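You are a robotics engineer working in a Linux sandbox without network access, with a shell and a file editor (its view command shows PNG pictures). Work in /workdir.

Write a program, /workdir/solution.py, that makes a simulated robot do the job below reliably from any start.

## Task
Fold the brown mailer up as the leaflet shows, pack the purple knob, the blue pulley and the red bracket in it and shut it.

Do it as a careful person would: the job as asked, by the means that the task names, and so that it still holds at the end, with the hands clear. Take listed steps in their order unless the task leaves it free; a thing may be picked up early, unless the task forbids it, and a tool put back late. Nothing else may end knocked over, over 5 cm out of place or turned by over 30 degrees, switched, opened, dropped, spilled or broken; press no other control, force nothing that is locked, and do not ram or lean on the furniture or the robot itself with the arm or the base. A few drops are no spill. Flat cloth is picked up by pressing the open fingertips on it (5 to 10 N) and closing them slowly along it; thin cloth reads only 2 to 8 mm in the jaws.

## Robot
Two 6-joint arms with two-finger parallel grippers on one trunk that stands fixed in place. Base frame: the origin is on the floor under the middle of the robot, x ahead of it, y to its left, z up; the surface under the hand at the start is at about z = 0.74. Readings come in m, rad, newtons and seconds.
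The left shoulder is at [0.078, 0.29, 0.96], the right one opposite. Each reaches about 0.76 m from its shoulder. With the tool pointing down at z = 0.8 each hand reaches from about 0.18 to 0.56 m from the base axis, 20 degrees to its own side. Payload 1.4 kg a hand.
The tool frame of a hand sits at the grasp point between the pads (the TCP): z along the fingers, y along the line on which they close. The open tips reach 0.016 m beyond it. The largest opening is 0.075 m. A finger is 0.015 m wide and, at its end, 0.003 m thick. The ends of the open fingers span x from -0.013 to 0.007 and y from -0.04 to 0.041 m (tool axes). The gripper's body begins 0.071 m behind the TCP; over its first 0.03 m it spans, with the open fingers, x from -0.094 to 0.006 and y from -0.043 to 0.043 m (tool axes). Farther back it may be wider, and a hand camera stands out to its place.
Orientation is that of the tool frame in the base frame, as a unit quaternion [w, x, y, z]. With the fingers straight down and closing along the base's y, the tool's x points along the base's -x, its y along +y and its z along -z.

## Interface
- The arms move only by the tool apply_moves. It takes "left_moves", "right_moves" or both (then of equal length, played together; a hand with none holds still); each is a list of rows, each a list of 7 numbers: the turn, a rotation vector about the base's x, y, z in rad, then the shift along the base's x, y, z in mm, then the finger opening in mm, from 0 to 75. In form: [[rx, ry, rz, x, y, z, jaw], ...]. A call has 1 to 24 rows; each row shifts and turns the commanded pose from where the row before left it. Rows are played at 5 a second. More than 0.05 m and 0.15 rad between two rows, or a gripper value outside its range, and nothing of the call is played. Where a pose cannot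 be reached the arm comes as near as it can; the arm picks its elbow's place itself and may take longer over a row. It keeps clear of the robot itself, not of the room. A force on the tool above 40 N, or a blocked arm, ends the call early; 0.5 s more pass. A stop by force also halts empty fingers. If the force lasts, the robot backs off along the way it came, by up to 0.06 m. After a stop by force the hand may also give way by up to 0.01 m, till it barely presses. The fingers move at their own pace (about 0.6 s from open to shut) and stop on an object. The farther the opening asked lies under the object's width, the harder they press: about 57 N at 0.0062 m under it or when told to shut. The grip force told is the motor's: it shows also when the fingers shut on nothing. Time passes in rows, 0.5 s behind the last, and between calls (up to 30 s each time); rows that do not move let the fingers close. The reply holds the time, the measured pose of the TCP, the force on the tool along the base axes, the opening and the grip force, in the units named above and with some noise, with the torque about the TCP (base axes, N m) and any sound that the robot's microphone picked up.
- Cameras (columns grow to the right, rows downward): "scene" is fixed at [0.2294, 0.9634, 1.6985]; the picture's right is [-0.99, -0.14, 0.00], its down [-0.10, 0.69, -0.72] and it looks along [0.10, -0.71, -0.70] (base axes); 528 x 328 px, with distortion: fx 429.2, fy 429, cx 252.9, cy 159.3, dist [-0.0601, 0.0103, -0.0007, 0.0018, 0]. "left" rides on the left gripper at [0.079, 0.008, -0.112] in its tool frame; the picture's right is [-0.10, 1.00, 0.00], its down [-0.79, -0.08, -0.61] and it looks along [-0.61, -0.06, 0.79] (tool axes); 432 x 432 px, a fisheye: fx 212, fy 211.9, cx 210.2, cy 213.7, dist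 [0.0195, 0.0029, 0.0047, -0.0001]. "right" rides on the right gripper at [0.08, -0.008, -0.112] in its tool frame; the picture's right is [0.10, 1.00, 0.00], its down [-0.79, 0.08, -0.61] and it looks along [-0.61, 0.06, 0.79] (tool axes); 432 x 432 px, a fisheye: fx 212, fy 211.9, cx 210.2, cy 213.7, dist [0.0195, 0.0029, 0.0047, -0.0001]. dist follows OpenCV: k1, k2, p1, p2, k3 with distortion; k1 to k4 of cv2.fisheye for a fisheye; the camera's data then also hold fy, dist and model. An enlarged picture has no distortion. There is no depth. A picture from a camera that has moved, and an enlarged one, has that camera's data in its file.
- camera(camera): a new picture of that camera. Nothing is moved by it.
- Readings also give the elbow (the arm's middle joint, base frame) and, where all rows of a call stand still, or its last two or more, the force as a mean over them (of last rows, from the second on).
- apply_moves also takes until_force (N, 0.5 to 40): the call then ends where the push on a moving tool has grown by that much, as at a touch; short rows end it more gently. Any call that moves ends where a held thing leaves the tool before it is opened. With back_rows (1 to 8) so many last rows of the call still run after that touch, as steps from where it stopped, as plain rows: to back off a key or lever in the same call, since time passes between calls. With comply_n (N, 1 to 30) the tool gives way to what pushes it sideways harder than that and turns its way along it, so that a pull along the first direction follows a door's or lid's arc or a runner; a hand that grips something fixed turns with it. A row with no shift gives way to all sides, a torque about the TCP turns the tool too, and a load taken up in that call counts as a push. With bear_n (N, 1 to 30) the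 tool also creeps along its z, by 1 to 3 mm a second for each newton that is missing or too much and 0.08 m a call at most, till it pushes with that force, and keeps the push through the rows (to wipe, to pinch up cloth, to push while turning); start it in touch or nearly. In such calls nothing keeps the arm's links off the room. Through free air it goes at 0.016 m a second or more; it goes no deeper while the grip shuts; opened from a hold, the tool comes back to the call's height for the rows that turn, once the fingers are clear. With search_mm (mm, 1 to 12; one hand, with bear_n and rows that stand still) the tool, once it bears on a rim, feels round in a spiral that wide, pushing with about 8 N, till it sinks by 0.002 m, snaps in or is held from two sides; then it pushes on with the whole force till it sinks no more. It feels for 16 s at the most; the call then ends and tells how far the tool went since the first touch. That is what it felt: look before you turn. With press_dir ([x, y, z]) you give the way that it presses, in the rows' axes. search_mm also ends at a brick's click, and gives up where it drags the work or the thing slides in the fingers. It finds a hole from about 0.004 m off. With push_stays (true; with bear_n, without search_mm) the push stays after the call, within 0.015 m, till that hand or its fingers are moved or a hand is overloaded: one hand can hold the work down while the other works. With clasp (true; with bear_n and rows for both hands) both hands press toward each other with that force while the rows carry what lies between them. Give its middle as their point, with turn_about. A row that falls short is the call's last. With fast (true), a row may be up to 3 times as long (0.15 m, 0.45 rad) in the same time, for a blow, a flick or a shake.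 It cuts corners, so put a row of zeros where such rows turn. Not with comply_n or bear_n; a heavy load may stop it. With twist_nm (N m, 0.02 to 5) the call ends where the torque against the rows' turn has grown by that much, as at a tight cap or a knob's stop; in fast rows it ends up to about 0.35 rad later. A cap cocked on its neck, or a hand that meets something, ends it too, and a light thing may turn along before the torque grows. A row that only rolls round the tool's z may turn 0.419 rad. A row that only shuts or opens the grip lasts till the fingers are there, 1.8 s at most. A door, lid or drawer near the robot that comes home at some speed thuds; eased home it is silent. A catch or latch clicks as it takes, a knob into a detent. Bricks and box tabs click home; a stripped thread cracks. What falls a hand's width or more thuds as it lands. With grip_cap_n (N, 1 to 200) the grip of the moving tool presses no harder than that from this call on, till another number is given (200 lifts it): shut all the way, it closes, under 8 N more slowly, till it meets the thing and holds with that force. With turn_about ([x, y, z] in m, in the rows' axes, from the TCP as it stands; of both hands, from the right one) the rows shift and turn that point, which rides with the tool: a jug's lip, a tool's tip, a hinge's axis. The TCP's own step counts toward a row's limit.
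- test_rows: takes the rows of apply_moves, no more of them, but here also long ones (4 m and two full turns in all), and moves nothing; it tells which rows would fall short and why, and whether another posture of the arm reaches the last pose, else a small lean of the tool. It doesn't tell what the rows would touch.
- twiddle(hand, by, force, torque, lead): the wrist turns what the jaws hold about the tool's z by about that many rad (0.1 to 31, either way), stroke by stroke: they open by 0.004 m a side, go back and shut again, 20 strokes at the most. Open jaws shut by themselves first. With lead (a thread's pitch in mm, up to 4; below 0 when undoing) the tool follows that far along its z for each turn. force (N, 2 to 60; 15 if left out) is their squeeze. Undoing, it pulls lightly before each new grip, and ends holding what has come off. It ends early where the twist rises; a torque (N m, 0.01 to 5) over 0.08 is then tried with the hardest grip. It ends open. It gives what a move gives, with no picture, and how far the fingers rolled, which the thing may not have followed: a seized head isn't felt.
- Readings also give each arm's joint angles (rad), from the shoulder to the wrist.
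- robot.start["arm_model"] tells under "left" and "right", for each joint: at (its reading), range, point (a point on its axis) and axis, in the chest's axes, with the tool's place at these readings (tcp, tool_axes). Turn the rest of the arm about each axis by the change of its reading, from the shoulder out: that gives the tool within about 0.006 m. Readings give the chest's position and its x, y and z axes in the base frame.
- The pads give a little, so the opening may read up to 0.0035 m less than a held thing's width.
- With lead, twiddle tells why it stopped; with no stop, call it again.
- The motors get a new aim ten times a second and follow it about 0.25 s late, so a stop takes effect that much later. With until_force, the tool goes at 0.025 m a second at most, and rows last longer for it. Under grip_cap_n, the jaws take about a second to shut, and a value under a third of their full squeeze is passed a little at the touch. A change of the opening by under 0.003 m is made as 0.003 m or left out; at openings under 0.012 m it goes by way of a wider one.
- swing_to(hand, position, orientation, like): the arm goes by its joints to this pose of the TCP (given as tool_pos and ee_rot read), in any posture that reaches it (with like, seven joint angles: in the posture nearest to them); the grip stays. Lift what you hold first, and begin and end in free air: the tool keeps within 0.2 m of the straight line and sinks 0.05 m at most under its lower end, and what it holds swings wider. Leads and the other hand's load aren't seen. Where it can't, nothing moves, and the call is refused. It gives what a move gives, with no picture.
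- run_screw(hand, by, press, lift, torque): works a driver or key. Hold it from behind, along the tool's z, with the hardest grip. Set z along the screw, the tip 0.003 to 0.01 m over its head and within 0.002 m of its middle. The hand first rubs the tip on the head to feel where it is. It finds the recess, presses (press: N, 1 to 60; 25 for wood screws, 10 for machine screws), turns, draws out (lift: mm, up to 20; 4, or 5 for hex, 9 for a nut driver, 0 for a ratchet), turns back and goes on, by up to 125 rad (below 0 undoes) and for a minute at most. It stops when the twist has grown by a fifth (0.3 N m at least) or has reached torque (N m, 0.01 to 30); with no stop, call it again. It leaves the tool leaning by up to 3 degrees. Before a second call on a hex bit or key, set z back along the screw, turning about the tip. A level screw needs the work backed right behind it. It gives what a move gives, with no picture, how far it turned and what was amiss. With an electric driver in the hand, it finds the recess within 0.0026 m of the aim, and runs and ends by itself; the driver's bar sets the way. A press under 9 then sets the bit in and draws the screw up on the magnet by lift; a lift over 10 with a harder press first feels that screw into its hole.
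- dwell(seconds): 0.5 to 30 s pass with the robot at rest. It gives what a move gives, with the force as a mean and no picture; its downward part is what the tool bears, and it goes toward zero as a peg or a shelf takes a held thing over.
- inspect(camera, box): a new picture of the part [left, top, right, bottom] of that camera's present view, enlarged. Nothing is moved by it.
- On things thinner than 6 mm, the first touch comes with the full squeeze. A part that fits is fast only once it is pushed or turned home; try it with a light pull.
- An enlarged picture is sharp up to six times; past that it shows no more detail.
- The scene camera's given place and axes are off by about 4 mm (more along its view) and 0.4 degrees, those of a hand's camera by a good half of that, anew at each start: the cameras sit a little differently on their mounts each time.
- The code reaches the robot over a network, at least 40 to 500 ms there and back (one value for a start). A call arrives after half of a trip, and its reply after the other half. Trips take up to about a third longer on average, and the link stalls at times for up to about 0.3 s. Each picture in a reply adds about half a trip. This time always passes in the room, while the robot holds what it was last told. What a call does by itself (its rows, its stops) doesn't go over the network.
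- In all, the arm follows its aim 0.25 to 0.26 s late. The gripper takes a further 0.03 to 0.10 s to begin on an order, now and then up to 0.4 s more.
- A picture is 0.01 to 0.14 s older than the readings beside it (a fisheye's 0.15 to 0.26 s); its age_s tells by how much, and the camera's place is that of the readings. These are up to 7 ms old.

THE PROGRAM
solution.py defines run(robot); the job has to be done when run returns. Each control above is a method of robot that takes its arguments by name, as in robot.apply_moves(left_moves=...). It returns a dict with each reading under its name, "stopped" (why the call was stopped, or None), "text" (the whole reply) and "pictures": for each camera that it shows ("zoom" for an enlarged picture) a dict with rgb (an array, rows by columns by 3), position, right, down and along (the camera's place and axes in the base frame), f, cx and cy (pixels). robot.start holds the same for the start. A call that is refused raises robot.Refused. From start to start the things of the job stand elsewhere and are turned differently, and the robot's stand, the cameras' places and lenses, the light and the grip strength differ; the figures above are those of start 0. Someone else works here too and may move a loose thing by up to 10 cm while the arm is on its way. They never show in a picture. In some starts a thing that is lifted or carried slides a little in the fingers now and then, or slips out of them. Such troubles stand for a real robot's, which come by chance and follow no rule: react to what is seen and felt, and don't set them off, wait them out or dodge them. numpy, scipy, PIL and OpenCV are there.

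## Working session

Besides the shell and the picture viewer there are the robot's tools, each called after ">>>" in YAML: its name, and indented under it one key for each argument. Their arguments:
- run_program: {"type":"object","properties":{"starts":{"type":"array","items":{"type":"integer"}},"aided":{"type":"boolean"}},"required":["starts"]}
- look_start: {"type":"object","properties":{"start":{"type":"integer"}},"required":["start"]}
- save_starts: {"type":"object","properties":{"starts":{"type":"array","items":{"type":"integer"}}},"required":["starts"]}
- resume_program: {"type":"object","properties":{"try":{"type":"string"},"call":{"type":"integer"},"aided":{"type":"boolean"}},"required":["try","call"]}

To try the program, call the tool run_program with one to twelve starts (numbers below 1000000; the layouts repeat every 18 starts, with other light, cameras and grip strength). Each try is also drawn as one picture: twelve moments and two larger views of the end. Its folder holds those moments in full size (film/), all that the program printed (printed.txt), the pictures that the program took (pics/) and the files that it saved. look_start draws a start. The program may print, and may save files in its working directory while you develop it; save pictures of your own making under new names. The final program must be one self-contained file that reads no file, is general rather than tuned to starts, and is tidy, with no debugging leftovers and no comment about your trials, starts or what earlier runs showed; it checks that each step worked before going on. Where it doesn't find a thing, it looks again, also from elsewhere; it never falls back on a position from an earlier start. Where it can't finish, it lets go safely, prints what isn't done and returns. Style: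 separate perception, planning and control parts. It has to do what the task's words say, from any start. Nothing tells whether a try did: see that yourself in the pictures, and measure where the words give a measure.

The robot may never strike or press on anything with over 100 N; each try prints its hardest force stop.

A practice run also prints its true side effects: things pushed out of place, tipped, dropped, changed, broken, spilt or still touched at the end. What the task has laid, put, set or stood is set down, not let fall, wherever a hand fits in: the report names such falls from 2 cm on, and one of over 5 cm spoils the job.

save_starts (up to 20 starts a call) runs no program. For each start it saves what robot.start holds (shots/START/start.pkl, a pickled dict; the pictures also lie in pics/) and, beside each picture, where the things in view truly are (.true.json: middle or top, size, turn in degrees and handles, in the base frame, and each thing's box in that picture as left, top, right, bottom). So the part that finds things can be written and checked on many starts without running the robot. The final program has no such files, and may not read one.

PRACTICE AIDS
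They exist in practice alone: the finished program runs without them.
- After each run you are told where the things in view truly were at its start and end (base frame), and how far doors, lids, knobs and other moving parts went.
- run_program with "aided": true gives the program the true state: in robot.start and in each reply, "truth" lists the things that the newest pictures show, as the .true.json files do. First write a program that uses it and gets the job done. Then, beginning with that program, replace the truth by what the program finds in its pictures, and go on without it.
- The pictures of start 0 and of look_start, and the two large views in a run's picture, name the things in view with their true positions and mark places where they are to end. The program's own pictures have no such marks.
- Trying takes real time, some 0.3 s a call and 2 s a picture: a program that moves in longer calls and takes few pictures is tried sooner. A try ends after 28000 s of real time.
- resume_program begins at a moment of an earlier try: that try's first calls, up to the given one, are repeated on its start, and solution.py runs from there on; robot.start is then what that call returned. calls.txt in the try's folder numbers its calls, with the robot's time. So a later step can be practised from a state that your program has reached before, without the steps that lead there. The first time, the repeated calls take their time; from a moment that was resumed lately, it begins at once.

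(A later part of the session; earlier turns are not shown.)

```bash
cd /workdir; cat src/1_geometry.py src/2_models.py
```

```text
"""Folds a flat mailer into a box, packs three parts in it and shuts it.

Lengths are in mm, angles in degrees and forces in N unless a name says otherwise.
The box frame has its origin under the middle of the floor; u points to the lid,
v to the left and z up. Work on one side is written for the left hand and is
mirrored for the right one.
"""
import itertools
import re
from collections import namedtuple
from dataclasses import dataclass, field, replace

import cv2
import numpy as np
from scipy.optimize import least_squares, minimize


class Setback(Exception):
    """A step did not do what it should have done."""


# ======================================================================================
# Geometry
# ======================================================================================

TABLE = 740.0
MIRROR = np.diag([1.0, -1.0, 1.0, 1.0])


def sind(angle):
    return np.sin(np.radians(angle))


def cosd(angle):
    return np.cos(np.radians(angle))


def unit(vectors):
    vectors = np.asarray(vectors, float)
    return vectors / np.maximum(np.linalg.norm(vectors, axis=-1, keepdims=True), 1e-12)


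def rotation(vector):
    """The matrix of a rotation vector in rad."""
    return cv2.Rodrigues(np.asarray(vector, float))[0]


def rotation_vector(matrix):
    return cv2.Rodrigues(np.ascontiguousarray(matrix[:3, :3]))[0].ravel()


def rot_x(angle):
    return rotation([np.radians(angle), 0, 0])


def rot_y(angle):
    return rotation([0, np.radians(angle), 0])


def rot_z(angle):
    return rotation([0, 0, np.radians(angle)])


def nearest_rotation(matrix):
    left, _, right = np.linalg.svd(matrix)
    return left @ right


def make_pose(turn=None, place=(0, 0, 0)):
    pose = np.eye(4)
    if turn is not None:
        pose[:3, :3] = turn
    pose[:3, 3] = place
    return pose


def shift(x=0, y=0, z=0):
    return make_pose(None, (x, y, z))


def small_motion(numbers):
    """The pose of three shifts followed by a rotation vector in degrees."""
    return make_pose(rotation(np.radians(numbers[3:6])), numbers[:3])


def inverse(pose):
    return make_pose(pose[:3, :3].T, -pose[:3, :3].T @ pose[:3, 3])


def transform(pose, points):
    return np.asarray(points, float) @ pose[:3, :3].T + pose[:3, 3]


def turn_about(point, axis, angle):
    turn = rotation(np.asarray(axis, float) * np.radians(angle))
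    return make_pose(turn, point - turn @ np.asarray(point, float))


def turn_between(start, end):
    """The rotation vector, in base axes, that leads from one pose to another."""
    return rotation_vector(end[:3, :3] @ start[:3, :3].T)


def blend(start, end, share):
    turn = rotation(share * turn_between(start, end)) @ start[:3, :3]
    return make_pose(turn, start[:3, 3] + share * (end[:3, 3] - start[:3, 3]))


def heading(pose):
    return np.degrees(np.arctan2(-pose[0, 1], pose[1, 1]))


def on_table(x, y, yaw=0):
    return make_pose(rot_z(yaw), (x, y, TABLE))


def laid_flat(pose):
    return on_table(pose[0, 3], pose[1, 3], heading(pose))


def in_polygon(points, polygon):
    sides = np.roll(polygon, -1, 0) - polygon
    to = points[:, None, :2] - polygon
    spans = (to[..., 1] < 0) != (to[..., 1] < sides[:, 1])
    before = to[..., 0] < sides[:, 0] * to[..., 1] / np.where(sides[:, 1] == 0, 1e-9, sides[:, 1])
    return (spans & before).sum(1) % 2 == 1


# ======================================================================================
# Models: the mailer, the parts, the hand and the arm
# ======================================================================================

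CARD = 2.8
BACK_U, LID_U, TUCK_U = 61.5, 119.0, 238.6
WALL_V, WING_V, INNER_V = 95.0, 87.0, 163.0
WALL_HEIGHT = 61.0

Panel = namedtuple("Panel", "parent hinge axis outline")


def make_panels():
    """The blank's panels as they lie flat. Those on the right end in '_r'."""
    notch = [(-120 + 10.5 * sind(a), 10.5 * cosd(a)) for a in range(0, 181, 30)]
    corner = [(269 + 22 * sind(a), -60.7 - 22 * cosd(a)) for a in np.linspace(0, 90, 5)]
    tuck = [(TUCK_U, -82.7)] + corner
    ear = [(64.8, 95), (117.3, 95), (115.3, 127.8), (101.7, 152.5), (68.7, 152.5), (64.8, 148.5)]
    inner = [(58.7, 163), (56, 219), (44, 219), (42, 222.3), (22.7, 222.3), (21, 219)]
    wing = [(122, 87.3), (231.7, 87.3), (215, 136), (172.7, 136), (157.7, 128.5), (144.3, 120),
            (134.3, 112), (127.7, 103.5), (123.7, 95)]
    middle = {
        "floor": (None, (0, 0), (0, 0), [(-61.5, -98.2), (61.5, -98.2), (61.5, 98.2), (-61.5, 98.2)]),
        "front": ("floor", (-BACK_U, 0), (0, 1),
                  [(-61.5, -95.3), (-61.5, 95.3), (-120, 95.3)] + notch + [(-120, -95.3)]),
        "back": ("floor", (BACK_U, 0), (0, -1), [(61.5, -95.3), (119.2, -95.3), (119.2, 95.3), (61.5, 95.3)]),
        "lid": ("back", (LID_U, 0), (0, -1), [(119.2, -87.3), (238.6, -87.3), (238.6, 87.3), (119.2, 87.3)]),
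        "tuck": ("lid", (TUCK_U, 0), (0, -1), tuck + [(u, -v) for u, v in tuck[::-1]]),
    }
    left = {
        "back_ear": ("back", WALL_V, ear),
        "front_ear": ("front", WALL_V, [(-u - 0.3, v) for u, v in ear[::-1]]),
        "outer": ("floor", 98.3, [(-61.5, 98.2), (61.5, 98.2), (63, 103.5), (63, 156.4), (-63, 156.4), (-63, 103.5)]),
        "top": ("outer", 156.4, [(-58.7, 156.4), (58.7, 156.4), (58.7, 163), (-58.7, 163)]),
        "inner": ("top", INNER_V, inner + [(-u, v) for u, v in inner[::-1]]),
        "wing": ("lid", WING_V, wing),
    }
    table = dict(middle)
    for name, (parent, v, outline) in left.items():
        table[name] = (parent, (0, v), (1, 0), outline)
        table[name + "_r"] = (parent if parent in middle else parent + "_r", (0, -v), (-1, 0),
                              [(u, -w) for u, w in outline[::-1]])
    return {name: Panel(parent, np.array([*hinge, CARD / 2]), np.array([*axis, 0.0]), np.array(outline, float))
            for name, (parent, hinge, axis, outline) in table.items()}


PANELS = make_panels()


def panel_pose(name, folds):
    """Where a panel's flat coordinates lie in the box frame when the creases have these angles."""
    panel = PANELS[name]
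    if panel.parent is None:
        return np.eye(4)
    return panel_pose(panel.parent, folds) @ turn_about(panel.hinge, panel.axis, folds.get(name, 0))


def lineage(name):
    """The creases that move a panel."""
    return [] if PANELS[name].parent is None else [name] + lineage(PANELS[name].parent)


@dataclass
class Box:
    """The mailer's pose in the base frame and the angles of its creases."""
    pose: np.ndarray
    folds: dict = field(default_factory=dict)

    def __getitem__(self, crease):
        return self.folds.get(crease, 0.0)

    def panel(self, name):
        return self.pose @ panel_pose(name, self.folds)

    def folded(self, **angles):
        return Box(self.pose, {**self.folds, **angles})

    def placed(self, pose):
        return Box(pose, self.folds)


def prism(outline, low, high):
    return np.array([(x, y, z) for x, y in outline for z in (low, high)], float)


def disc(radius, low, high):
    return prism([(radius * cosd(a), radius * sind(a)) for a in range(0, 360, 20)], low, high)


# hues: the part's range on a circle of 180; hull: its corners as it lies on the table;
# grip_yaws: the tool's turns about the part at which the jaws hold it well (None: any).
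Part = namedtuple("Part", "name hues hull grip_yaws")
PART_HEIGHT = 20.0
PARTS = (
    Part("purple knob", (119, 148), np.vstack([disc(22, 0, 10), disc(9, 10, 20)]), None),
    Part("blue pulley", (99, 118), disc(21, 0, 20), None),
    Part("red bracket", (168, 186), prism([(-31, -15), (31, -15), (0, 16)], 0, 20), (0, 180)),
)

TIP = 16.0
TOOL_DOWN = np.diag([-1.0, 1.0, -1.0])


def make_finger():
    """Points on the faces of one finger in tool axes; y = 0 is its pad."""
    stations = [-41, -30, -20, -10, 0, 8, 16]
    depths = np.arange(16, -41, -2.0)
    backs = np.interp(depths, stations, [-70, -52, -42, -32, -23, -15, -7])
    thicknesses = np.interp(depths, stations, [22, 18, 13, 9, 5.5, 4, 2.5])
    return np.array([(x, y, z) for z, back, thickness in zip(depths, backs, thicknesses)
                     for x in np.linspace(back, 5, 6) for y in (0, thickness)])


FINGER = make_finger()


def finger_points(jaw, finger=0):
    """Points of the finger on the tool's +y side (1), its -y side (-1) or of both (0)."""
    points = FINGER + [0, jaw / 2, 0]
    return np.concatenate([points * [1, side, 1] for side in ((finger,) if finger else (1, -1))])


class Kinematics:
    """The six working joints of one arm, as its readings give them."""

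    JOINTS = [0, 1, 3, 4, 5, 6]

    def __init__(self, model, chest):
        self.reference = np.array(model["at"])[self.JOINTS]
        self.limits = np.array(model["range"])[self.JOINTS]
        self.points = 1000 * np.array(model["point"])[self.JOINTS] + chest
        self.axes = unit(np.array(model["axis"])[self.JOINTS])
        self.tool = make_pose(nearest_rotation(np.array(model["tool_axes"]).T), 1000 * np.array(model["tcp"]) + chest)

    def chain(self, joints):
        """The tool's pose, a point on each joint's axis and the axes."""
        turn, place = np.eye(3), np.zeros(3)
        points, axes = np.empty((6, 3)), np.empty((6, 3))
        for i, angle in enumerate(joints - self.reference):
            points[i], axes[i] = turn @ self.points[i] + place, turn @ self.axes[i]
            turn = turn @ rotation(self.axes[i] * angle)
            place = points[i] - turn @ self.points[i]
        return make_pose(turn, place) @ self.tool, points, axes

    def forward(self, joints):
        return self.chain(joints)[0]

    def tip_jacobian(self, joints):
        tool, points, axes = self.chain(joints)
        return np.cross(axes, transform(tool, [0, 0, TIP]) - points).T

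    def solve(self, goal, joints, limits=None):
        """The joints nearest to a pose, and by how many mm and degrees they miss it.

        At a joint's limit the fingertip keeps its place and the turn gives way.
        """
        low, high = (self.limits if limits is None else limits).T
        joints = np.clip(joints, low, high)
        weights = np.array([1, 1, 1, 25, 25, 25.0])
        for _ in range(40):
            tool, points, axes = self.chain(joints)
            tip = transform(tool, [0, 0, TIP])
            jacobian = np.hstack([np.cross(axes, tip - points), axes]).T * weights[:, None]
            error = np.r_[transform(goal, [0, 0, TIP]) - tip, turn_between(tool, goal)] * weights
            free = np.ones(6, bool)
            for _ in range(3):
                step, columns = np.zeros(6), jacobian[:, free]
                step[free] = np.linalg.solve(columns.T @ columns + 2 * np.eye(free.sum()), columns.T @ error)
                blocked = ((joints <= low) & (step < 0)) | ((joints >= high) & (step > 0))
                if not blocked.any():
                    break
                free &= ~blocked
            size = np.abs(step).max()
            if size < 2e-5:
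                break
            joints = np.clip(joints + step * min(1, 0.25 / size), low, high)
        return joints, np.linalg.norm(error[:3]), np.degrees(np.linalg.norm(error[3:]) / 25)


class Arm:
    """Maps joint readings to where the tool and its camera truly are.

    The errors are joint offsets, a small motion of the shoulder and one of the camera on its
    mount; they are fitted to sightings of the camera's true pose. The wrist sags under gravity.
    """

    ERROR_SPREAD = np.array([0.3, 0.3, 0.4, 4, 4, 4, 20, 20, 20, 0.6, 0.6, 1.5, 2, 2, 4, 0.3, 0.3, 0.4])
    SAG_PER_NM = np.radians([0, 0.05, 0.05, 0.6, 1.4, 0])
    LINK_MASSES = np.array([1.4, 1.0, 0.45, 0.4, 0.75])
    LIMIT_MARGIN = 0.05

    def __init__(self, kinematics, given_mount):
        self.kinematics = kinematics
        self.given_mount = given_mount
        self.sightings = []
        self._set_errors(np.zeros(18))

    def _set_errors(self, errors):
        shoulder = shift(*self.kinematics.points[0])
        self.errors = errors
        self.base = shoulder @ small_motion(errors[6:12]) @ inverse(shoulder)
        self.mount = self.given_mount @ small_motion(errors[12:])

    def _sag(self, joints):
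        tool, points, axes = self.kinematics.chain(joints)
        centres = np.vstack([(points[1:4] + points[2:5]) / 2, points[4], transform(tool, [-40, 0, -110])])
        levers = centres[None] - points[:, None]
        torques = (levers[..., 0] * axes[:, None, 1] - levers[..., 1] * axes[:, None, 0]) * self.LINK_MASSES * 9.81e-3
        return self.SAG_PER_NM * np.triu(torques, -1).sum(1)

    def _offsets(self, joints):
        return np.radians(self.errors[:6]) + self._sag(joints)

    def tool(self, joints):
        return self.base @ self.kinematics.forward(joints + self._offsets(joints))

    def camera(self, joints):
        return self.tool(joints) @ self.mount

    def solve(self, goal, joints):
        """The readings at which the tool truly has this pose, and the miss in mm and degrees."""
        for _ in range(2):
            offsets = self._offsets(joints)
            limits = self.kinematics.limits + offsets[:, None] + [self.LIMIT_MARGIN, -self.LIMIT_MARGIN]
            true_joints, miss, lean = self.kinematics.solve(inverse(self.base) @ goal, joints + offsets, limits)
            joints = true_joints - offsets
        return joints, miss, lean

    def learn(self, joints, camera_pose):
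        """Adds a sighting and fits the errors anew; returns each sighting's remaining miss in mm."""
        self.sightings.append((joints + self._sag(joints), camera_pose))

        def residuals(errors):
            self._set_errors(errors)
            misses = []
            for sagged, seen in self.sightings:
                tool, true = self.base @ self.kinematics.forward(sagged + np.radians(errors[:6])), seen @ inverse(self.mount)
                misses.append(np.r_[true[:3, 3] - tool[:3, 3], np.degrees(turn_between(tool, true)) / 0.2])
            return np.r_[np.ravel(misses), errors / self.ERROR_SPREAD]

        best = least_squares(residuals, self.errors, x_scale=self.ERROR_SPREAD, loss="soft_l1", f_scale=2)
        self._set_errors(best.x)
        return np.linalg.norm(best.fun[:-18].reshape(-1, 6), axis=1)
```

```bash
cd /workdir; cat src/3_perception.py
```

```text
# ======================================================================================
# Perception
# ======================================================================================


def ramp(values, zero, one):
    return np.clip((values - zero) / (one - zero), 0, 1)


def given_pose(data):
    """A camera's pose as the picture's data state it."""
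    axes = np.stack([data["right"], data["down"], data["along"]], 1)
    return make_pose(nearest_rotation(axes), 1000 * np.array(data["position"]))


class Picture:
    """One camera picture with its lens, its pose and what its colours show."""

    def __init__(self, data, pose=None):
        self.pose = given_pose(data) if pose is None else pose
        self.focal = np.array([data["f"], data["fy"]])
        self.centre = np.array([data["cx"], data["cy"]])
        self.distortion = np.array(data["dist"], float)
        self.fisheye = data["model"] == "fisheye"
        self.rgb = cv2.GaussianBlur(data["rgb"].astype(np.float32), (0, 0), 0.7)
        hue, self.saturation, self.value = cv2.split(cv2.cvtColor(self.rgb, cv2.COLOR_RGB2HSV))
        self.hue = hue / 2
        self.card = self.coloured(7, 26, 0.24) * ramp(self.value, 28, 40)
        self.mat = self.coloured(38, 92, 0.14) * ramp(self.value, 18, 28)
        pale = ramp(self.saturation, 0.22, 0.17) * ramp(self.value, 115, 135)
        self.background = np.maximum(self.mat, pale)
        self.evidence = cv2.resize(self.card - self.background, None, fx=0.25, fy=0.25, interpolation=cv2.INTER_AREA)

    def coloured(self, low, high, saturation):
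        away = np.abs((self.hue - (low + high) / 2 + 90) % 180 - 90) - (high - low) / 2
        return ramp(away, 2, -2) * ramp(self.saturation, saturation - 0.03, saturation + 0.03)

    def _pixels(self, seen):
        k = self.distortion
        if self.fisheye:
            radius = np.maximum(np.hypot(seen[..., 0], seen[..., 1]), 1e-9)
            angle = np.arctan2(radius, seen[..., 2])
            square = np.minimum(angle, 1.5) ** 2
            bent = angle * (1 + square * (k[0] + square * (k[1] + square * (k[2] + square * k[3]))))
            return seen[..., :2] * (bent / radius)[..., None] * self.focal + self.centre
        x, y = np.moveaxis(seen[..., :2] / np.maximum(seen[..., 2:], 1e-6), -1, 0)
        square = x * x + y * y
        gain = 1 + square * (k[0] + square * (k[1] + square * k[4]))
        bent = [x * gain + 2 * k[2] * x * y + k[3] * (square + 2 * x * x),
                y * gain + 2 * k[3] * x * y + k[2] * (square + 2 * y * y)]
        return np.stack(bent, -1) * self.focal + self.centre

    def project(self, points):
        return self._pixels(transform(inverse(self.pose), points))

    def on_plane(self, pixel, height):
        """The point at this height that a pixel shows, or None if the pixel looks above it."""
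        plain = guess = (np.asarray(pixel, float) - self.centre) / self.focal
        for _ in range(6):
            angle = max(np.linalg.norm(guess), 1e-9)
            ray = np.r_[guess * np.sin(angle) / angle, np.cos(angle)] if self.fisheye else np.r_[guess, 1]
            guess = guess + plain - (self._pixels(ray) - self.centre) / self.focal
        ray = self.pose[:3, :3] @ ray
        return self.pose[:3, 3] + ray * (height - self.pose[2, 3]) / ray[2] if ray[2] < -0.1 else None

    @staticmethod
    def sample(image, pixels):
        return cv2.remap(image, pixels.astype(np.float32), None, cv2.INTER_LINEAR, borderMode=cv2.BORDER_CONSTANT)

    def cover(self, loops, scale=1.0):
        """The mask of the pixels that these polygons cover."""
        mask = np.zeros([int(round(size * scale)) for size in self.hue.shape], np.uint8)
        pixels = np.clip((self.project(np.concatenate(loops)) + 0.5) * scale - 0.5, -2000, 2000)
        for polygon in np.split(np.int32(pixels * 8), np.cumsum([len(loop) for loop in loops])[:-1]):
            cv2.fillPoly(mask, [polygon], 1, shift=3)
        return mask

    def blobs(self, part):
        """The convex hulls of the patches that have a part's colour."""
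        mask = np.uint8(self.coloured(*part.hues, 0.3) * ramp(self.value, 28, 40) > 0.5)
        contours, _ = cv2.findContours(mask, cv2.RETR_EXTERNAL, cv2.CHAIN_APPROX_SIMPLE)
        hulls = [cv2.convexHull(contour).reshape(-1, 2).astype(np.float32) for contour in contours]
        return [hull for hull in hulls if cv2.contourArea(hull) > 25]


class Outline:
    """Points along the edges of the mailer's panels, for matching it with pictures."""

    def __init__(self, spacing=7, loop_spacing=30):
        points, normals, owners, self.loops = [], [], [], {}
        for index, (name, panel) in enumerate(PANELS.items()):
            loop = []
            for start, end in zip(panel.outline, np.roll(panel.outline, -1, 0)):
                length, along = np.linalg.norm(end - start), unit(end - start)
                loop += list(np.linspace(start, end, int(length / loop_spacing) + 2)[:-1])
                count = int(round((length - 3) / spacing)) if length > 8 else 0
                for distance in 1.5 + (length - 3) * (np.arange(count) + 0.5) / max(count, 1):
                    points.append([*(start + along * distance), CARD / 2])
                    normals.append([along[1], -along[0], 0])
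                    owners.append(index)
            self.loops[name] = np.c_[loop, np.full(len(loop), CARD / 2)]
        self.points, self.normals, self.owners = np.array(points), np.array(normals), np.array(owners)

    def polygons(self, box):
        return [transform(box.panel(name), loop) for name, loop in self.loops.items()]

    def edges(self, box):
        """The points, their outward directions and their panels' normals in the base frame."""
        frames = np.array([box.panel(name) for name in PANELS])[self.owners]
        turned = [np.einsum("nij,nj->ni", frames[:, :3, :3], local) for local in (self.points, self.normals)]
        return turned[0] + frames[:, :3, 3], turned[1], frames[:, :3, 2]


OUTLINE = Outline()

# Spreads of a box's pose: shifts along, then turns about the base's x, y and z.
ON_TABLE = (12, 12, 1, 0.6, 0.6, 5)
IN_THE_AIR = (20, 20, 15, 8, 8, 8)
UNCALIBRATED = (80, 80, 60, 10, 10, 15)

Sighting = namedtuple("Sighting", "box hits agreement")


def match_edges(picture, box, reach):
    """Looks across the box's silhouette for the border between card and background.

    Returns the points' indices, their places, the pixels found, the directions of search and
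    for how many other points the picture plainly shows no border.
    """
    points, outward, faces = OUTLINE.edges(box)
    pixels = picture.project(points)
    along = unit(picture.project(points + np.cross(faces, outward)) - pixels)
    across = np.stack([along[:, 1], -along[:, 0]], 1)
    across *= np.sign(np.sum(across * (picture.project(points + outward) - pixels), 1))[:, None]
    outer_face = np.sign(np.sum(across * (picture.project(points + faces) - pixels), 1))
    points = points + faces * outer_face[:, None] * CARD / 2
    pixels = picture.project(points)

    def strip(image, offsets, chosen=slice(None)):
        return picture.sample(image, pixels[chosen, None] + across[chosen, None] * offsets[None, :, None])

    in_view = np.all((pixels > 4) & (pixels < np.array(picture.hue.shape[::-1]) - 5), 1)
    rim = np.flatnonzero(in_view & ~strip(picture.cover(OUTLINE.polygons(box)), np.array([2.5, 4.5, 7])).any(1))
    if not len(rim):
        return rim, points[rim], pixels[rim], across[rim], 0
    margin = 16
    offsets = np.arange(-2 * reach - margin, 2 * reach + margin + 1) / 2
    card, background, rgb = (strip(image, offsets, rim) for image in (picture.card, picture.background, picture.rgb))

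    def window(profile, first, last):
        return np.stack([profile[:, margin + k:profile.shape[1] - margin + k] for k in range(first, last + 1)])

    contrast = np.linalg.norm(window(rgb, 2, 2)[0] - window(rgb, -2, -2)[0], axis=-1)
    inside = (window(card, -16, -3).max(0) > 0.6) & (window(background, -9, -4).mean(0) < 0.35)
    outside = window(background, 4, 9).mean(0) > 0.55
    offsets = offsets[margin:-margin]
    merit = contrast * inside * outside * np.exp(-0.5 * (offsets / reach) ** 2)
    best, rows = np.clip(merit.argmax(1), 1, len(offsets) - 2), np.arange(len(rim))
    before, peak, after = (contrast[rows, best + k] for k in (-1, 0, 1))
    offset = offsets[best] + 0.5 * np.clip(0.5 * (before - after) / np.minimum(before - 2 * peak + after, -1e-6), -1, 1)
    hit = merit[rows, best] > 6
    plain = np.maximum(card.mean(1), background.mean(1)) > 0.85
    chosen = rim[hit]
    return chosen, points[chosen], pixels[chosen] + across[chosen] * offset[hit, None], across[chosen], np.sum(plain & ~hit)


def fit_box(pictures, guess, pose_spread=ON_TABLE, fold_spreads=None, reaches=(24, 16, 11, 7, 5, 3, 3)):
    """Fits the box's pose and the named creases to its silhouettes, starting from a guess."""
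    fold_spreads = fold_spreads or {}
    spreads = np.r_[pose_spread, list(fold_spreads.values())]
    moves = {crease: np.array([crease in lineage(name) for name in PANELS]) for crease in fold_spreads}
    change, box, hits, misses = np.zeros(len(spreads)), guess, 0, 0
    for reach in reaches:
        rows, errors, misses = [np.zeros((0, len(spreads)))], [np.zeros(0)], 0
        for picture in pictures:
            chosen, points, found, across, missed = match_edges(picture, box, reach)
            pixels = picture.project(points)
            slope = np.stack([np.sum(across * (picture.project(points + step) - pixels), 1) for step in np.eye(3)], 1)
            columns = [slope, np.radians(np.cross(points - box.pose[:3, 3], slope))]
            for crease, moved in moves.items():
                frame, panel = box.panel(crease), PANELS[crease]
                swing = np.cross(frame[:3, :3] @ panel.axis, points - transform(frame, panel.hinge))
                columns.append(np.radians(np.sum(swing * slope, 1) * moved[OUTLINE.owners[chosen]])[:, None])
            rows.append(np.hstack(columns))
            errors.append(np.sum(across * (found - pixels), 1))
            misses += missed
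        rows, errors, step = np.vstack(rows), np.concatenate(errors), np.zeros(len(spreads))
        noise = 1.5 + 0.5 * reach
        for round_ in range(4):
            weights = 1 / (1 + ((errors - rows @ step) / ((0.25 if round_ else 1) * reach)) ** 2) / noise ** 2
            step = np.linalg.solve(rows.T @ (rows * weights[:, None]) + np.diag(spreads ** -2.0),
                                   rows.T @ (weights * errors) - change / spreads ** 2)
        change = change + step
        pose = make_pose(rotation(np.radians(step[3:6])) @ box.pose[:3, :3], box.pose[:3, 3] + step[:3])
        box = Box(pose, {**box.folds, **{crease: box[crease] + angle for crease, angle in zip(moves, step[6:])}})
        hits = np.sum(np.abs(errors - rows @ step) < 2)
        misses += len(errors) - hits
    return Sighting(box, int(hits), hits / max(hits + misses, 1))


def card_score(pictures, polygons):
    """How much more card than background these polygons cover, in blocks of 4 by 4 pixels."""
    return sum(float(np.sum(picture.evidence * picture.cover(polygons, 0.25))) for picture in pictures)


def search_box(pictures, guess, spans, steps):
    """Tries a grid of shifts and turns on the table; returns the box that covers the most card."""
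    polygons = OUTLINE.polygons(guess)
    grids = [np.arange(-(span // step), span // step + 1) * step for span, step in zip(spans, steps)]
    motions = [shift(x, y) @ turn_about(guess.pose[:3, 3], (0, 0, 1), yaw) for x, y, yaw in itertools.product(*grids)]
    best = max(motions, key=lambda motion: card_score(pictures, [transform(motion, loop) for loop in polygons]))
    return guess.placed(best @ guess.pose)


def scan_fold(pictures, box, crease, angles):
    """The card score of each of these angles of one crease."""
    return np.array([card_score(pictures, OUTLINE.polygons(box.folded(**{crease: angle}))) for angle in angles])


def part_overlap(picture, blobs, part, pose):
    """How well a part at this pose matches a patch of its colour, from 0 to 1."""
    model = cv2.convexHull(picture.project(transform(pose, part.hull)).astype(np.float32)).reshape(-1, 2)
    area = cv2.contourArea(model)
    shared = [(cv2.intersectConvexConvex(model, blob)[0], cv2.contourArea(blob)) for blob in blobs]
    return max([common / (area + own - common) for common, own in shared if 0 < common <= area * 1.01], default=0.0)


def find_part(pictures, part, near=None, within=1e9):
    """The pose of a part that lies at table height and its best match in one picture; or None, 0."""
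    views = [(picture, picture.blobs(part)) for picture in pictures]
    yaws = (0,) if part.grip_yaws is None else range(0, 360, 30)

    def overlaps(guess):
        return np.array([part_overlap(picture, blobs, part, on_table(*guess)) for picture, blobs in views])

    def cost(guess):
        return -np.sum(overlaps(guess) ** 2)

    places = [picture.on_plane(blob.mean(0), TABLE + PART_HEIGHT / 2) for picture, blobs in views for blob in blobs]
    places = [place[:2] for place in places if place is not None and 120 < place[0] < 720 and abs(place[1]) < 720]
    places = [place for place in places if near is None or np.linalg.norm(place - near[:2]) < within]
    if not places:
        return None, 0.0
    place = min(places, key=lambda spot: cost((*spot, 0)))
    fits = []
    for yaw in sorted(yaws, key=lambda angle: cost((*place, angle)))[:4]:
        first = np.r_[place, yaw]
        simplex = np.vstack([first, first + np.diag([6, 6, 15])])
        fits.append(minimize(cost, first, method="Nelder-Mead", options={"initial_simplex": simplex, "xatol": 0.3, "fatol": 1e-3}))
    best = min(fits, key=lambda fit: fit.fun).x
    return on_table(*best), overlaps(best).max()


class MatMap:
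    """Where the work mat has been seen bare."""

    CELL = 10.0

    def __init__(self):
        self.origin = np.array([100.0, -800.0])
        self.cells = self.origin + self.CELL * np.stack(np.meshgrid(np.arange(75), np.arange(161), indexing="ij"), -1)
        self.bare = np.zeros(self.cells.shape[:2], bool)

    def add_picture(self, picture):
        points = np.concatenate([self.cells, np.full((*self.bare.shape, 1), TABLE)], -1)
        steep = unit(picture.pose[:3, 3] - points)[..., 2] > 0.3
        self.bare |= steep & (picture.sample(picture.mat, picture.project(points)) > 0.7)

    def add_footprint(self, polygon):
        """Counts the place of a thing that will be moved as bare."""
        mask = np.zeros(self.bare.shape, np.uint8)
        cv2.fillPoly(mask, [np.int32(np.round((polygon[:, :2] - self.origin) / self.CELL))[:, ::-1].copy()], 1)
        self.bare |= cv2.dilate(mask, np.ones((3, 3), np.uint8)) > 0

    def clearance(self, points):
        """How far each point is from anything but bare mat; negative on such things."""
        bare = cv2.morphologyEx(np.uint8(self.bare), cv2.MORPH_CLOSE, np.ones((3, 3), np.uint8))
        distance = cv2.distanceTransform(bare, cv2.DIST_L2, 5) - cv2.distanceTransform(1 - bare, cv2.DIST_L2, 5)
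        index = np.round((np.asarray(points)[..., :2] - self.origin) / self.CELL).astype(int)
        index = np.clip(index, 0, np.array(self.bare.shape) - 1)
        return self.CELL * distance[index[..., 0], index[..., 1]]
```

```bash
cd /workdir; cat src/4_control.py src/5_planning.py; cat dev/build.py
```

```text
# ======================================================================================
# Control
# ======================================================================================

NO_PUSH = (0.0, 0.0, 0.0)
ROWS_PER_CALL = 24


@dataclass(frozen=True)
class Aim:
    """A true pose of the tool, its opening, the force that its tip exerts and the mm per row on the way there."""
    pose: np.ndarray
    jaw: float = 0.0
    push: np.ndarray = field(default_factory=lambda: np.zeros(3))
    step: float = 30.0

    def but(self, **changes):
        return replace(self, **changes)

    def eased(self):
        return replace(self, push=np.zeros(3))

    def backed_off(self, distance, step=25):
        return Aim(self.pose @ shift(z=-distance), self.jaw, step=step)

    def rows_to(self, goal):
        needs = (np.linalg.norm(goal.pose[:3, 3] - self.pose[:3, 3]) / goal.step,
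                 np.linalg.norm(turn_between(self.pose, goal.pose)) / 0.11,
                 np.linalg.norm(goal.push - self.push) / 6, abs(goal.jaw - self.jaw) / 25)
        return max(1, int(np.ceil(max(needs))))

    def towards(self, goal, share):
        return Aim(blend(self.pose, goal.pose, share), self.jaw + share * (goal.jaw - self.jaw),
                   self.push + share * (goal.push - self.push), goal.step)


def read_pose(reply, name):
    w, *axis = reply[name + "_ee_rot"]
    turn = unit(axis) * 2 * np.arctan2(np.linalg.norm(axis), w)
    return make_pose(rotation(turn), 1000 * np.array(reply[name + "_tool_pos"]))


class Hand:
    """One arm's readings and aims. Its joints are springs with friction, so the order lies beyond the aim."""

    STIFFNESS = np.array([80, 80, 80, 10, 10, 10.0])
    FRICTION_LAG = np.radians([0.35, 0.8, 0.8, 0.6, 0.45, 0.45])

    def __init__(self, name, start):
        self.name = name
        self.side = 1 if name == "left" else -1
        self.kinematics = Kinematics(start["arm_model"][name], 1000 * np.array(start["chest position"]))
        self.arm = Arm(self.kinematics, inverse(read_pose(start, name)) @ given_pose(start["pictures"][name]))
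        self.travel = np.zeros(6)
        self.holding = False
        self.read(start)
        self.rest_here(self.width)

    def own(self, panel):
        """The name of this hand's panel of a pair."""
        return panel if self.side > 0 else panel + "_r"

    def read(self, reply):
        self.read_pose = read_pose(reply, self.name)
        self.joints = self.kinematics.solve(self.read_pose, np.array(reply[self.name + "_joint angles"])[Kinematics.JOINTS])[0]
        self.width = 1000 * reply[self.name + "_grip_width"]

    def rest_here(self, jaw):
        self.commanded = self.order = self.read_pose
        self.aim_joints = self.joints
        self.aim = Aim(self.tool(), min(jaw, 75.0))

    def tool(self):
        return self.arm.tool(self.joints)

    def tip_error(self):
        return transform(self.tool(), [0, 0, TIP]) - transform(self.aim.pose, [0, 0, TIP])

    def learn(self, camera_pose):
        self.arm.learn(self.joints, camera_pose)
        self.aim = self.aim.but(pose=self.arm.tool(self.aim_joints))

    def orders(self, path):
        """For each aim the pose to command, its joints and the way in which they last turned."""
        joints = settled = self.aim_joints
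        travel, orders = self.travel, []
        for aim in path:
            joints, miss, _ = self.arm.solve(aim.pose, joints)
            if miss > 3:
                raise Setback(f"the {self.name} arm cannot reach its aim")
            turning = np.abs(joints - settled) > np.radians(0.12)
            travel = np.where(turning, np.sign(joints - settled), 0.8 * travel)
            settled = np.where(turning, joints, settled)
            lead = self.FRICTION_LAG * travel + aim.push @ self.kinematics.tip_jacobian(joints) / 1000 / self.STIFFNESS
            orders.append((self.kinematics.forward(np.clip(joints + lead, *self.kinematics.limits.T)), joints, travel))
        return orders

    def rows(self, poses, jaws):
        """The rows that lead through these commanded poses, and the pose at which they end."""
        rows, now = [], self.commanded
        for pose, jaw in zip(poses, jaws):
            turn, step = turn_between(now, pose), pose[:3, 3] - now[:3, 3]
            share = min(1, 0.148 / max(np.linalg.norm(turn), 1e-9), 49.5 / max(np.linalg.norm(step), 1e-9))
            now = make_pose(rotation(share * turn) @ now[:3, :3], now[:3, 3] + share * step)
            rows.append([float(number) for number in (*(share * turn), *(share * step), np.clip(jaw, 0, 75))])
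        return rows, now


class Driver:
    """Plays aims on the robot and takes its pictures."""

    def __init__(self, robot):
        self.robot = robot
        self.hands = (Hand("left", robot.start), Hand("right", robot.start))
        self.clicks = 0

    def move(self, aims, wait=0):
        """Leads each hand through its list of aims; lists of equal length keep in step. Then waits some rows."""
        paths = self._paths(aims, wait)
        orders = {hand: hand.orders(path) for hand, path in paths.items()}
        length, done, restarts = len(next(iter(paths.values()))), 0, 0
        while done < length:
            end = min(done + ROWS_PER_CALL, length)
            reply = self._play({hand: [(order[0], aim.jaw) for order, aim in zip(orders[hand][done:end], path[done:end])]
                                for hand, path in paths.items()}, end - done)
            stop = reply["stopped"]
            row = re.search(r"row (\d+)", stop or "")
            reached = done + int(row.group(1)) if row else end
            for hand, path in paths.items():
                hand.aim, (hand.order, hand.aim_joints, hand.travel) = path[reached - 1], orders[hand][reached - 1]
            if stop:
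                self._after_stop(stop, restarts)
                restarts += 1
            done = reached - 1 if stop else end
            self._check_holds()

    def dwell(self, seconds):
        self._read(self.robot.dwell(seconds=seconds))
        self._check_holds()

    def picture(self, hand):
        """A picture from a hand's camera, at the camera's true pose."""
        return Picture(self.robot.camera(camera=hand.name)["pictures"][hand.name], hand.arm.camera(hand.joints))

    def scene_picture(self):
        return Picture(self.robot.camera(camera="scene")["pictures"]["scene"])

    @staticmethod
    def _paths(aims, wait):
        counts = {hand: [start.rows_to(goal) for start, goal in zip([hand.aim] + goals, goals)]
                  for hand, goals in aims.items()}
        if len({len(goals) for goals in aims.values()}) == 1:
            counts = dict.fromkeys(aims, np.max(list(counts.values()), 0))
        paths = {hand: [start.towards(goal, (row + 1) / count)
                        for start, goal, count in zip([hand.aim] + goals, goals, counts[hand]) for row in range(count)]
                 for hand, goals in aims.items()}
        length = max(map(len, paths.values())) + wait
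        return {hand: path + path[-1:] * (length - len(path)) for hand, path in paths.items()}

    def _play(self, orders, length):
        moves, ends = {}, {}
        for hand in self.hands:
            if hand in orders or not np.allclose(hand.order, hand.commanded, atol=1e-3):
                poses, jaws = zip(*orders.get(hand, [(hand.order, hand.aim.jaw)] * length))
                moves[hand.name + "_moves"], ends[hand] = hand.rows(poses, jaws)
        if "fall short" in self.robot.test_rows(**moves)["text"]:
            raise Setback("an arm would meet the robot or the other arm")
        reply = self.robot.apply_moves(**moves)
        for hand, pose in ends.items():
            hand.commanded = pose
        self._read(reply)
        return reply

    def _read(self, reply):
        for hand in self.hands:
            hand.read(reply)
        self.clicks += str(reply.get("heard", "")).count("click")

    def _after_stop(self, stop, restarts):
        """Card that springs away from closing jaws stops a call too; only then does the move go on."""
        for hand in self.hands:
            hand.commanded = hand.read_pose
        if "left the tool" not in stop or restarts >= 4:
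            for hand in self.hands:
                hand.rest_here(hand.aim.jaw)
            raise Setback(stop)

    def _check_holds(self):
        for hand in self.hands:
            if hand.holding and hand.width < 1:
                hand.holding = False
                raise Setback(f"the {hand.name} hand lost its hold")


# ======================================================================================
# Planning
# ======================================================================================

PAD_MIDDLE = np.array([-1.5, 0, TIP])


def attitude(yaw, lean_u=0, lean_v=0):
    """The tool pointing down with the blade's back at this yaw, its body then leaned toward u and v."""
    return rotation(np.radians([-lean_v, lean_u, 0])) @ rot_z(yaw) @ TOOL_DOWN


def square_attitude(yaw, lean_u=0, lean_v=0):
    """Like attitude, but at a yaw of 90 the pads stay parallel to the creases that run along v."""
    return rot_y(lean_u) @ rot_x(-lean_v) @ rot_z(yaw) @ TOOL_DOWN


def tip_pose(point, turn, jaw=0, finger=0):
    """The tool with one fingertip (0: the middle of both) over a point, its lowest corner at the point's height."""
    tip = PAD_MIDDLE + [0, finger * jaw / 2, 0]
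    sides = (tip[1], tip[1] + 2.5 * finger) if finger else (-jaw / 2 - 2.5, jaw / 2 + 2.5)
    place = point - turn @ tip
    place[2] = point[2] - min((turn @ [x, y, TIP])[2] for x in (-7, 4) for y in sides)
    return make_pose(turn, place)


def behind(panel, folds, spot, turn, jaw=0, finger=0, gap=0):
    """The tool whose finger touches a panel's outer face, with the fingertip over a spot of the panel."""
    frame = panel_pose(panel, folds)
    tool = make_pose(turn, transform(frame, [*spot, 0]) - turn @ (PAD_MIDDLE + [0, finger * jaw / 2, 0]))
    points = transform(inverse(frame) @ tool, finger_points(jaw, finger))
    depth = points[in_polygon(points, PANELS[panel].outline), 2].max()
    return shift(*(-(depth + gap) * frame[:3, 2])) @ tool


def viewing(camera, target):
    """The tool whose camera stands at one point and sees another, clear of its own fingers."""
    line = np.subtract(target, camera)
    lean = np.degrees(np.arctan2(np.hypot(line[0], line[1]), -line[2])) - 8
    turn = rot_z(np.degrees(np.arctan2(line[1], line[0]))) @ attitude(0, -lean)
    return make_pose(turn, camera - turn @ [79, 0, -112])


class Reach:
    """Makes aims for one hand from poses in a frame, as the left hand sees it."""

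    def __init__(self, hand, frame):
        self.mirror = np.eye(4) if hand.side > 0 else MIRROR
        self.frame = frame @ self.mirror

    def vector(self, vector):
        return self.frame[:3, :3] @ np.asarray(vector, float)

    def local(self, pose):
        return inverse(self.frame) @ pose @ self.mirror

    def pose(self, tool, jaw=0, push=NO_PUSH, step=14):
        return Aim(self.frame @ tool @ self.mirror, jaw, self.vector(push), step)

    def tip(self, point, turn, jaw=0, finger=0, push=NO_PUSH, step=30):
        return self.pose(tip_pose(point, turn, jaw, finger), jaw, push, step)

    def beside(self, aim, offset, step=30):
        return Aim(shift(*self.vector(offset)) @ aim.pose, aim.jaw, step=step)


class WingGrip:
    """The poses of a hand that pinches the lid's wing and so steers the lid and the back wall.

    The pads turn on the card as the wall comes up: 'twist' is the tool's turn about them.
    """

    PAD = np.array([-3, 0, 5.0])

    def __init__(self, hand):
        self.hand = hand
        self.along, self.aside = 182.0, 0.0

    def tool(self, back, wing, twist, lid=0):
        turn = rot_x(-90) @ rot_y(twist) @ TOOL_DOWN
        grip = make_pose(turn, [self.along, 120, CARD / 2] - turn @ self.PAD)
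        return shift(y=self.aside) @ panel_pose("wing", {"back": back, "lid": lid, "wing": wing}) @ grip

    def aim(self, frame, back, wing, twist, lid=0, push=NO_PUSH, jaw=0, step=14):
        return Reach(self.hand, frame).pose(self.tool(back, wing, twist, lid), jaw, push, step)

    def refit(self, frame, back, wing, twist):
        """Takes over where the pads truly sit, given the pose that the hand was sent to."""
        true = transform(Reach(self.hand, frame).local(self.hand.tool()), self.PAD)
        planned = transform(self.tool(back, wing, twist), self.PAD)
        radii = [np.hypot(point[0] - BACK_U, point[2] - CARD / 2) for point in (true, planned)]
        self.along += np.clip(radii[0] - radii[1], -6, 6)
        self.aside += np.clip(true[1] - planned[1], -12, 12)


class FrontGrip:
    """The poses of a hand that pinches the front wall."""

    def __init__(self, hand, v):
        self.hand = hand
        turn = rot_y(-90) @ square_attitude(-90, 0, 22)
        self.grip = make_pose(turn, [-92, v, CARD / 2] - turn @ PAD_MIDDLE)

    def aim(self, frame, front, push=NO_PUSH, jaw=0, step=14):
        return Reach(self.hand, frame).pose(panel_pose("front", {"front": front}) @ self.grip, jaw, push, step)

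    def refit(self, frame):
        """Takes over where the pads truly sit; returns the wall's angle, which is that of the pads."""
        tool = Reach(self.hand, frame).local(self.hand.tool())
        front = np.degrees(np.arctan2(tool[0, 1], tool[2, 1]))
        self.grip = inverse(panel_pose("front", {"front": front})) @ tool
        return front


def curl_pose(outer, top, inner, lean_v, jaw=0, gap=None):
    """The tool whose inner finger leads the inner wall round, and its opening.

    With a gap, the jaws open until the other finger stands that far off the outer wall.
    """
    folds = {"outer": outer, "top": top, "inner": inner}
    turn = attitude(0, np.interp(outer + top, [60, 135], [-12, -24]), lean_v)
    for _ in range(1 if gap is None else 4):
        tool = behind("inner", folds, (-22, INNER_V + 42), turn, jaw, -1)
        if gap is not None:
            points = transform(tool, finger_points(jaw, 1))
            low = points[points[:, 2] < max(60, points[:, 2].min() + 1)]
            jaw = float(np.clip(jaw + (99.7 + gap - low[:, 1].min()) / cosd(lean_v), 0, 74))
    return tool, jaw


def cage_pose(back, lid, tuck, lean_u, depth, jaw=None):
    """The tool with one fingertip on the tuck flap, so far from its crease, and the other finger on the lid."""
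    folds = {"back": back, "lid": lid, "tuck": tuck}
    turn = square_attitude(-90, lean_u, 26)
    across = turn[:, 1] * np.sign(turn[0, 1])
    fingertip = transform(panel_pose("tuck", folds), [TUCK_U + depth, -10, 0])
    if jaw is None:
        frame = panel_pose("lid", folds)
        to_corner = transform(frame, [240, -10, 0]) - fingertip
        jaw = float(np.clip(max(to_corner @ frame[:3, 2] / (across @ frame[:3, 2]), to_corner @ across), 8, 74))
    return make_pose(turn, fingertip + across * jaw / 2 - turn @ PAD_MIDDLE), jaw


def joint_margin(hand, poses):
    """How many degrees the tightest joint has to spare along these poses; negative if one is out of reach."""
    joints, margin = np.radians([20, 20, 90, 40, 90, 0]), np.inf
    low, high = hand.kinematics.limits.T
    for pose in poses:
        joints, miss, lean = hand.arm.solve(pose, joints)
        spare = np.degrees(np.minimum(joints - low, high - joints) - Arm.LIMIT_MARGIN)
        margin = min(margin, spare.min() - miss - lean)
    return margin


"""concatenate src/*.py -> prog.py"""
import glob
open('/workdir/prog.py','w').write(''.join(open(f).read() for f in sorted(glob.glob('/workdir/src/*.py'))).rstrip()+'\n')
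```

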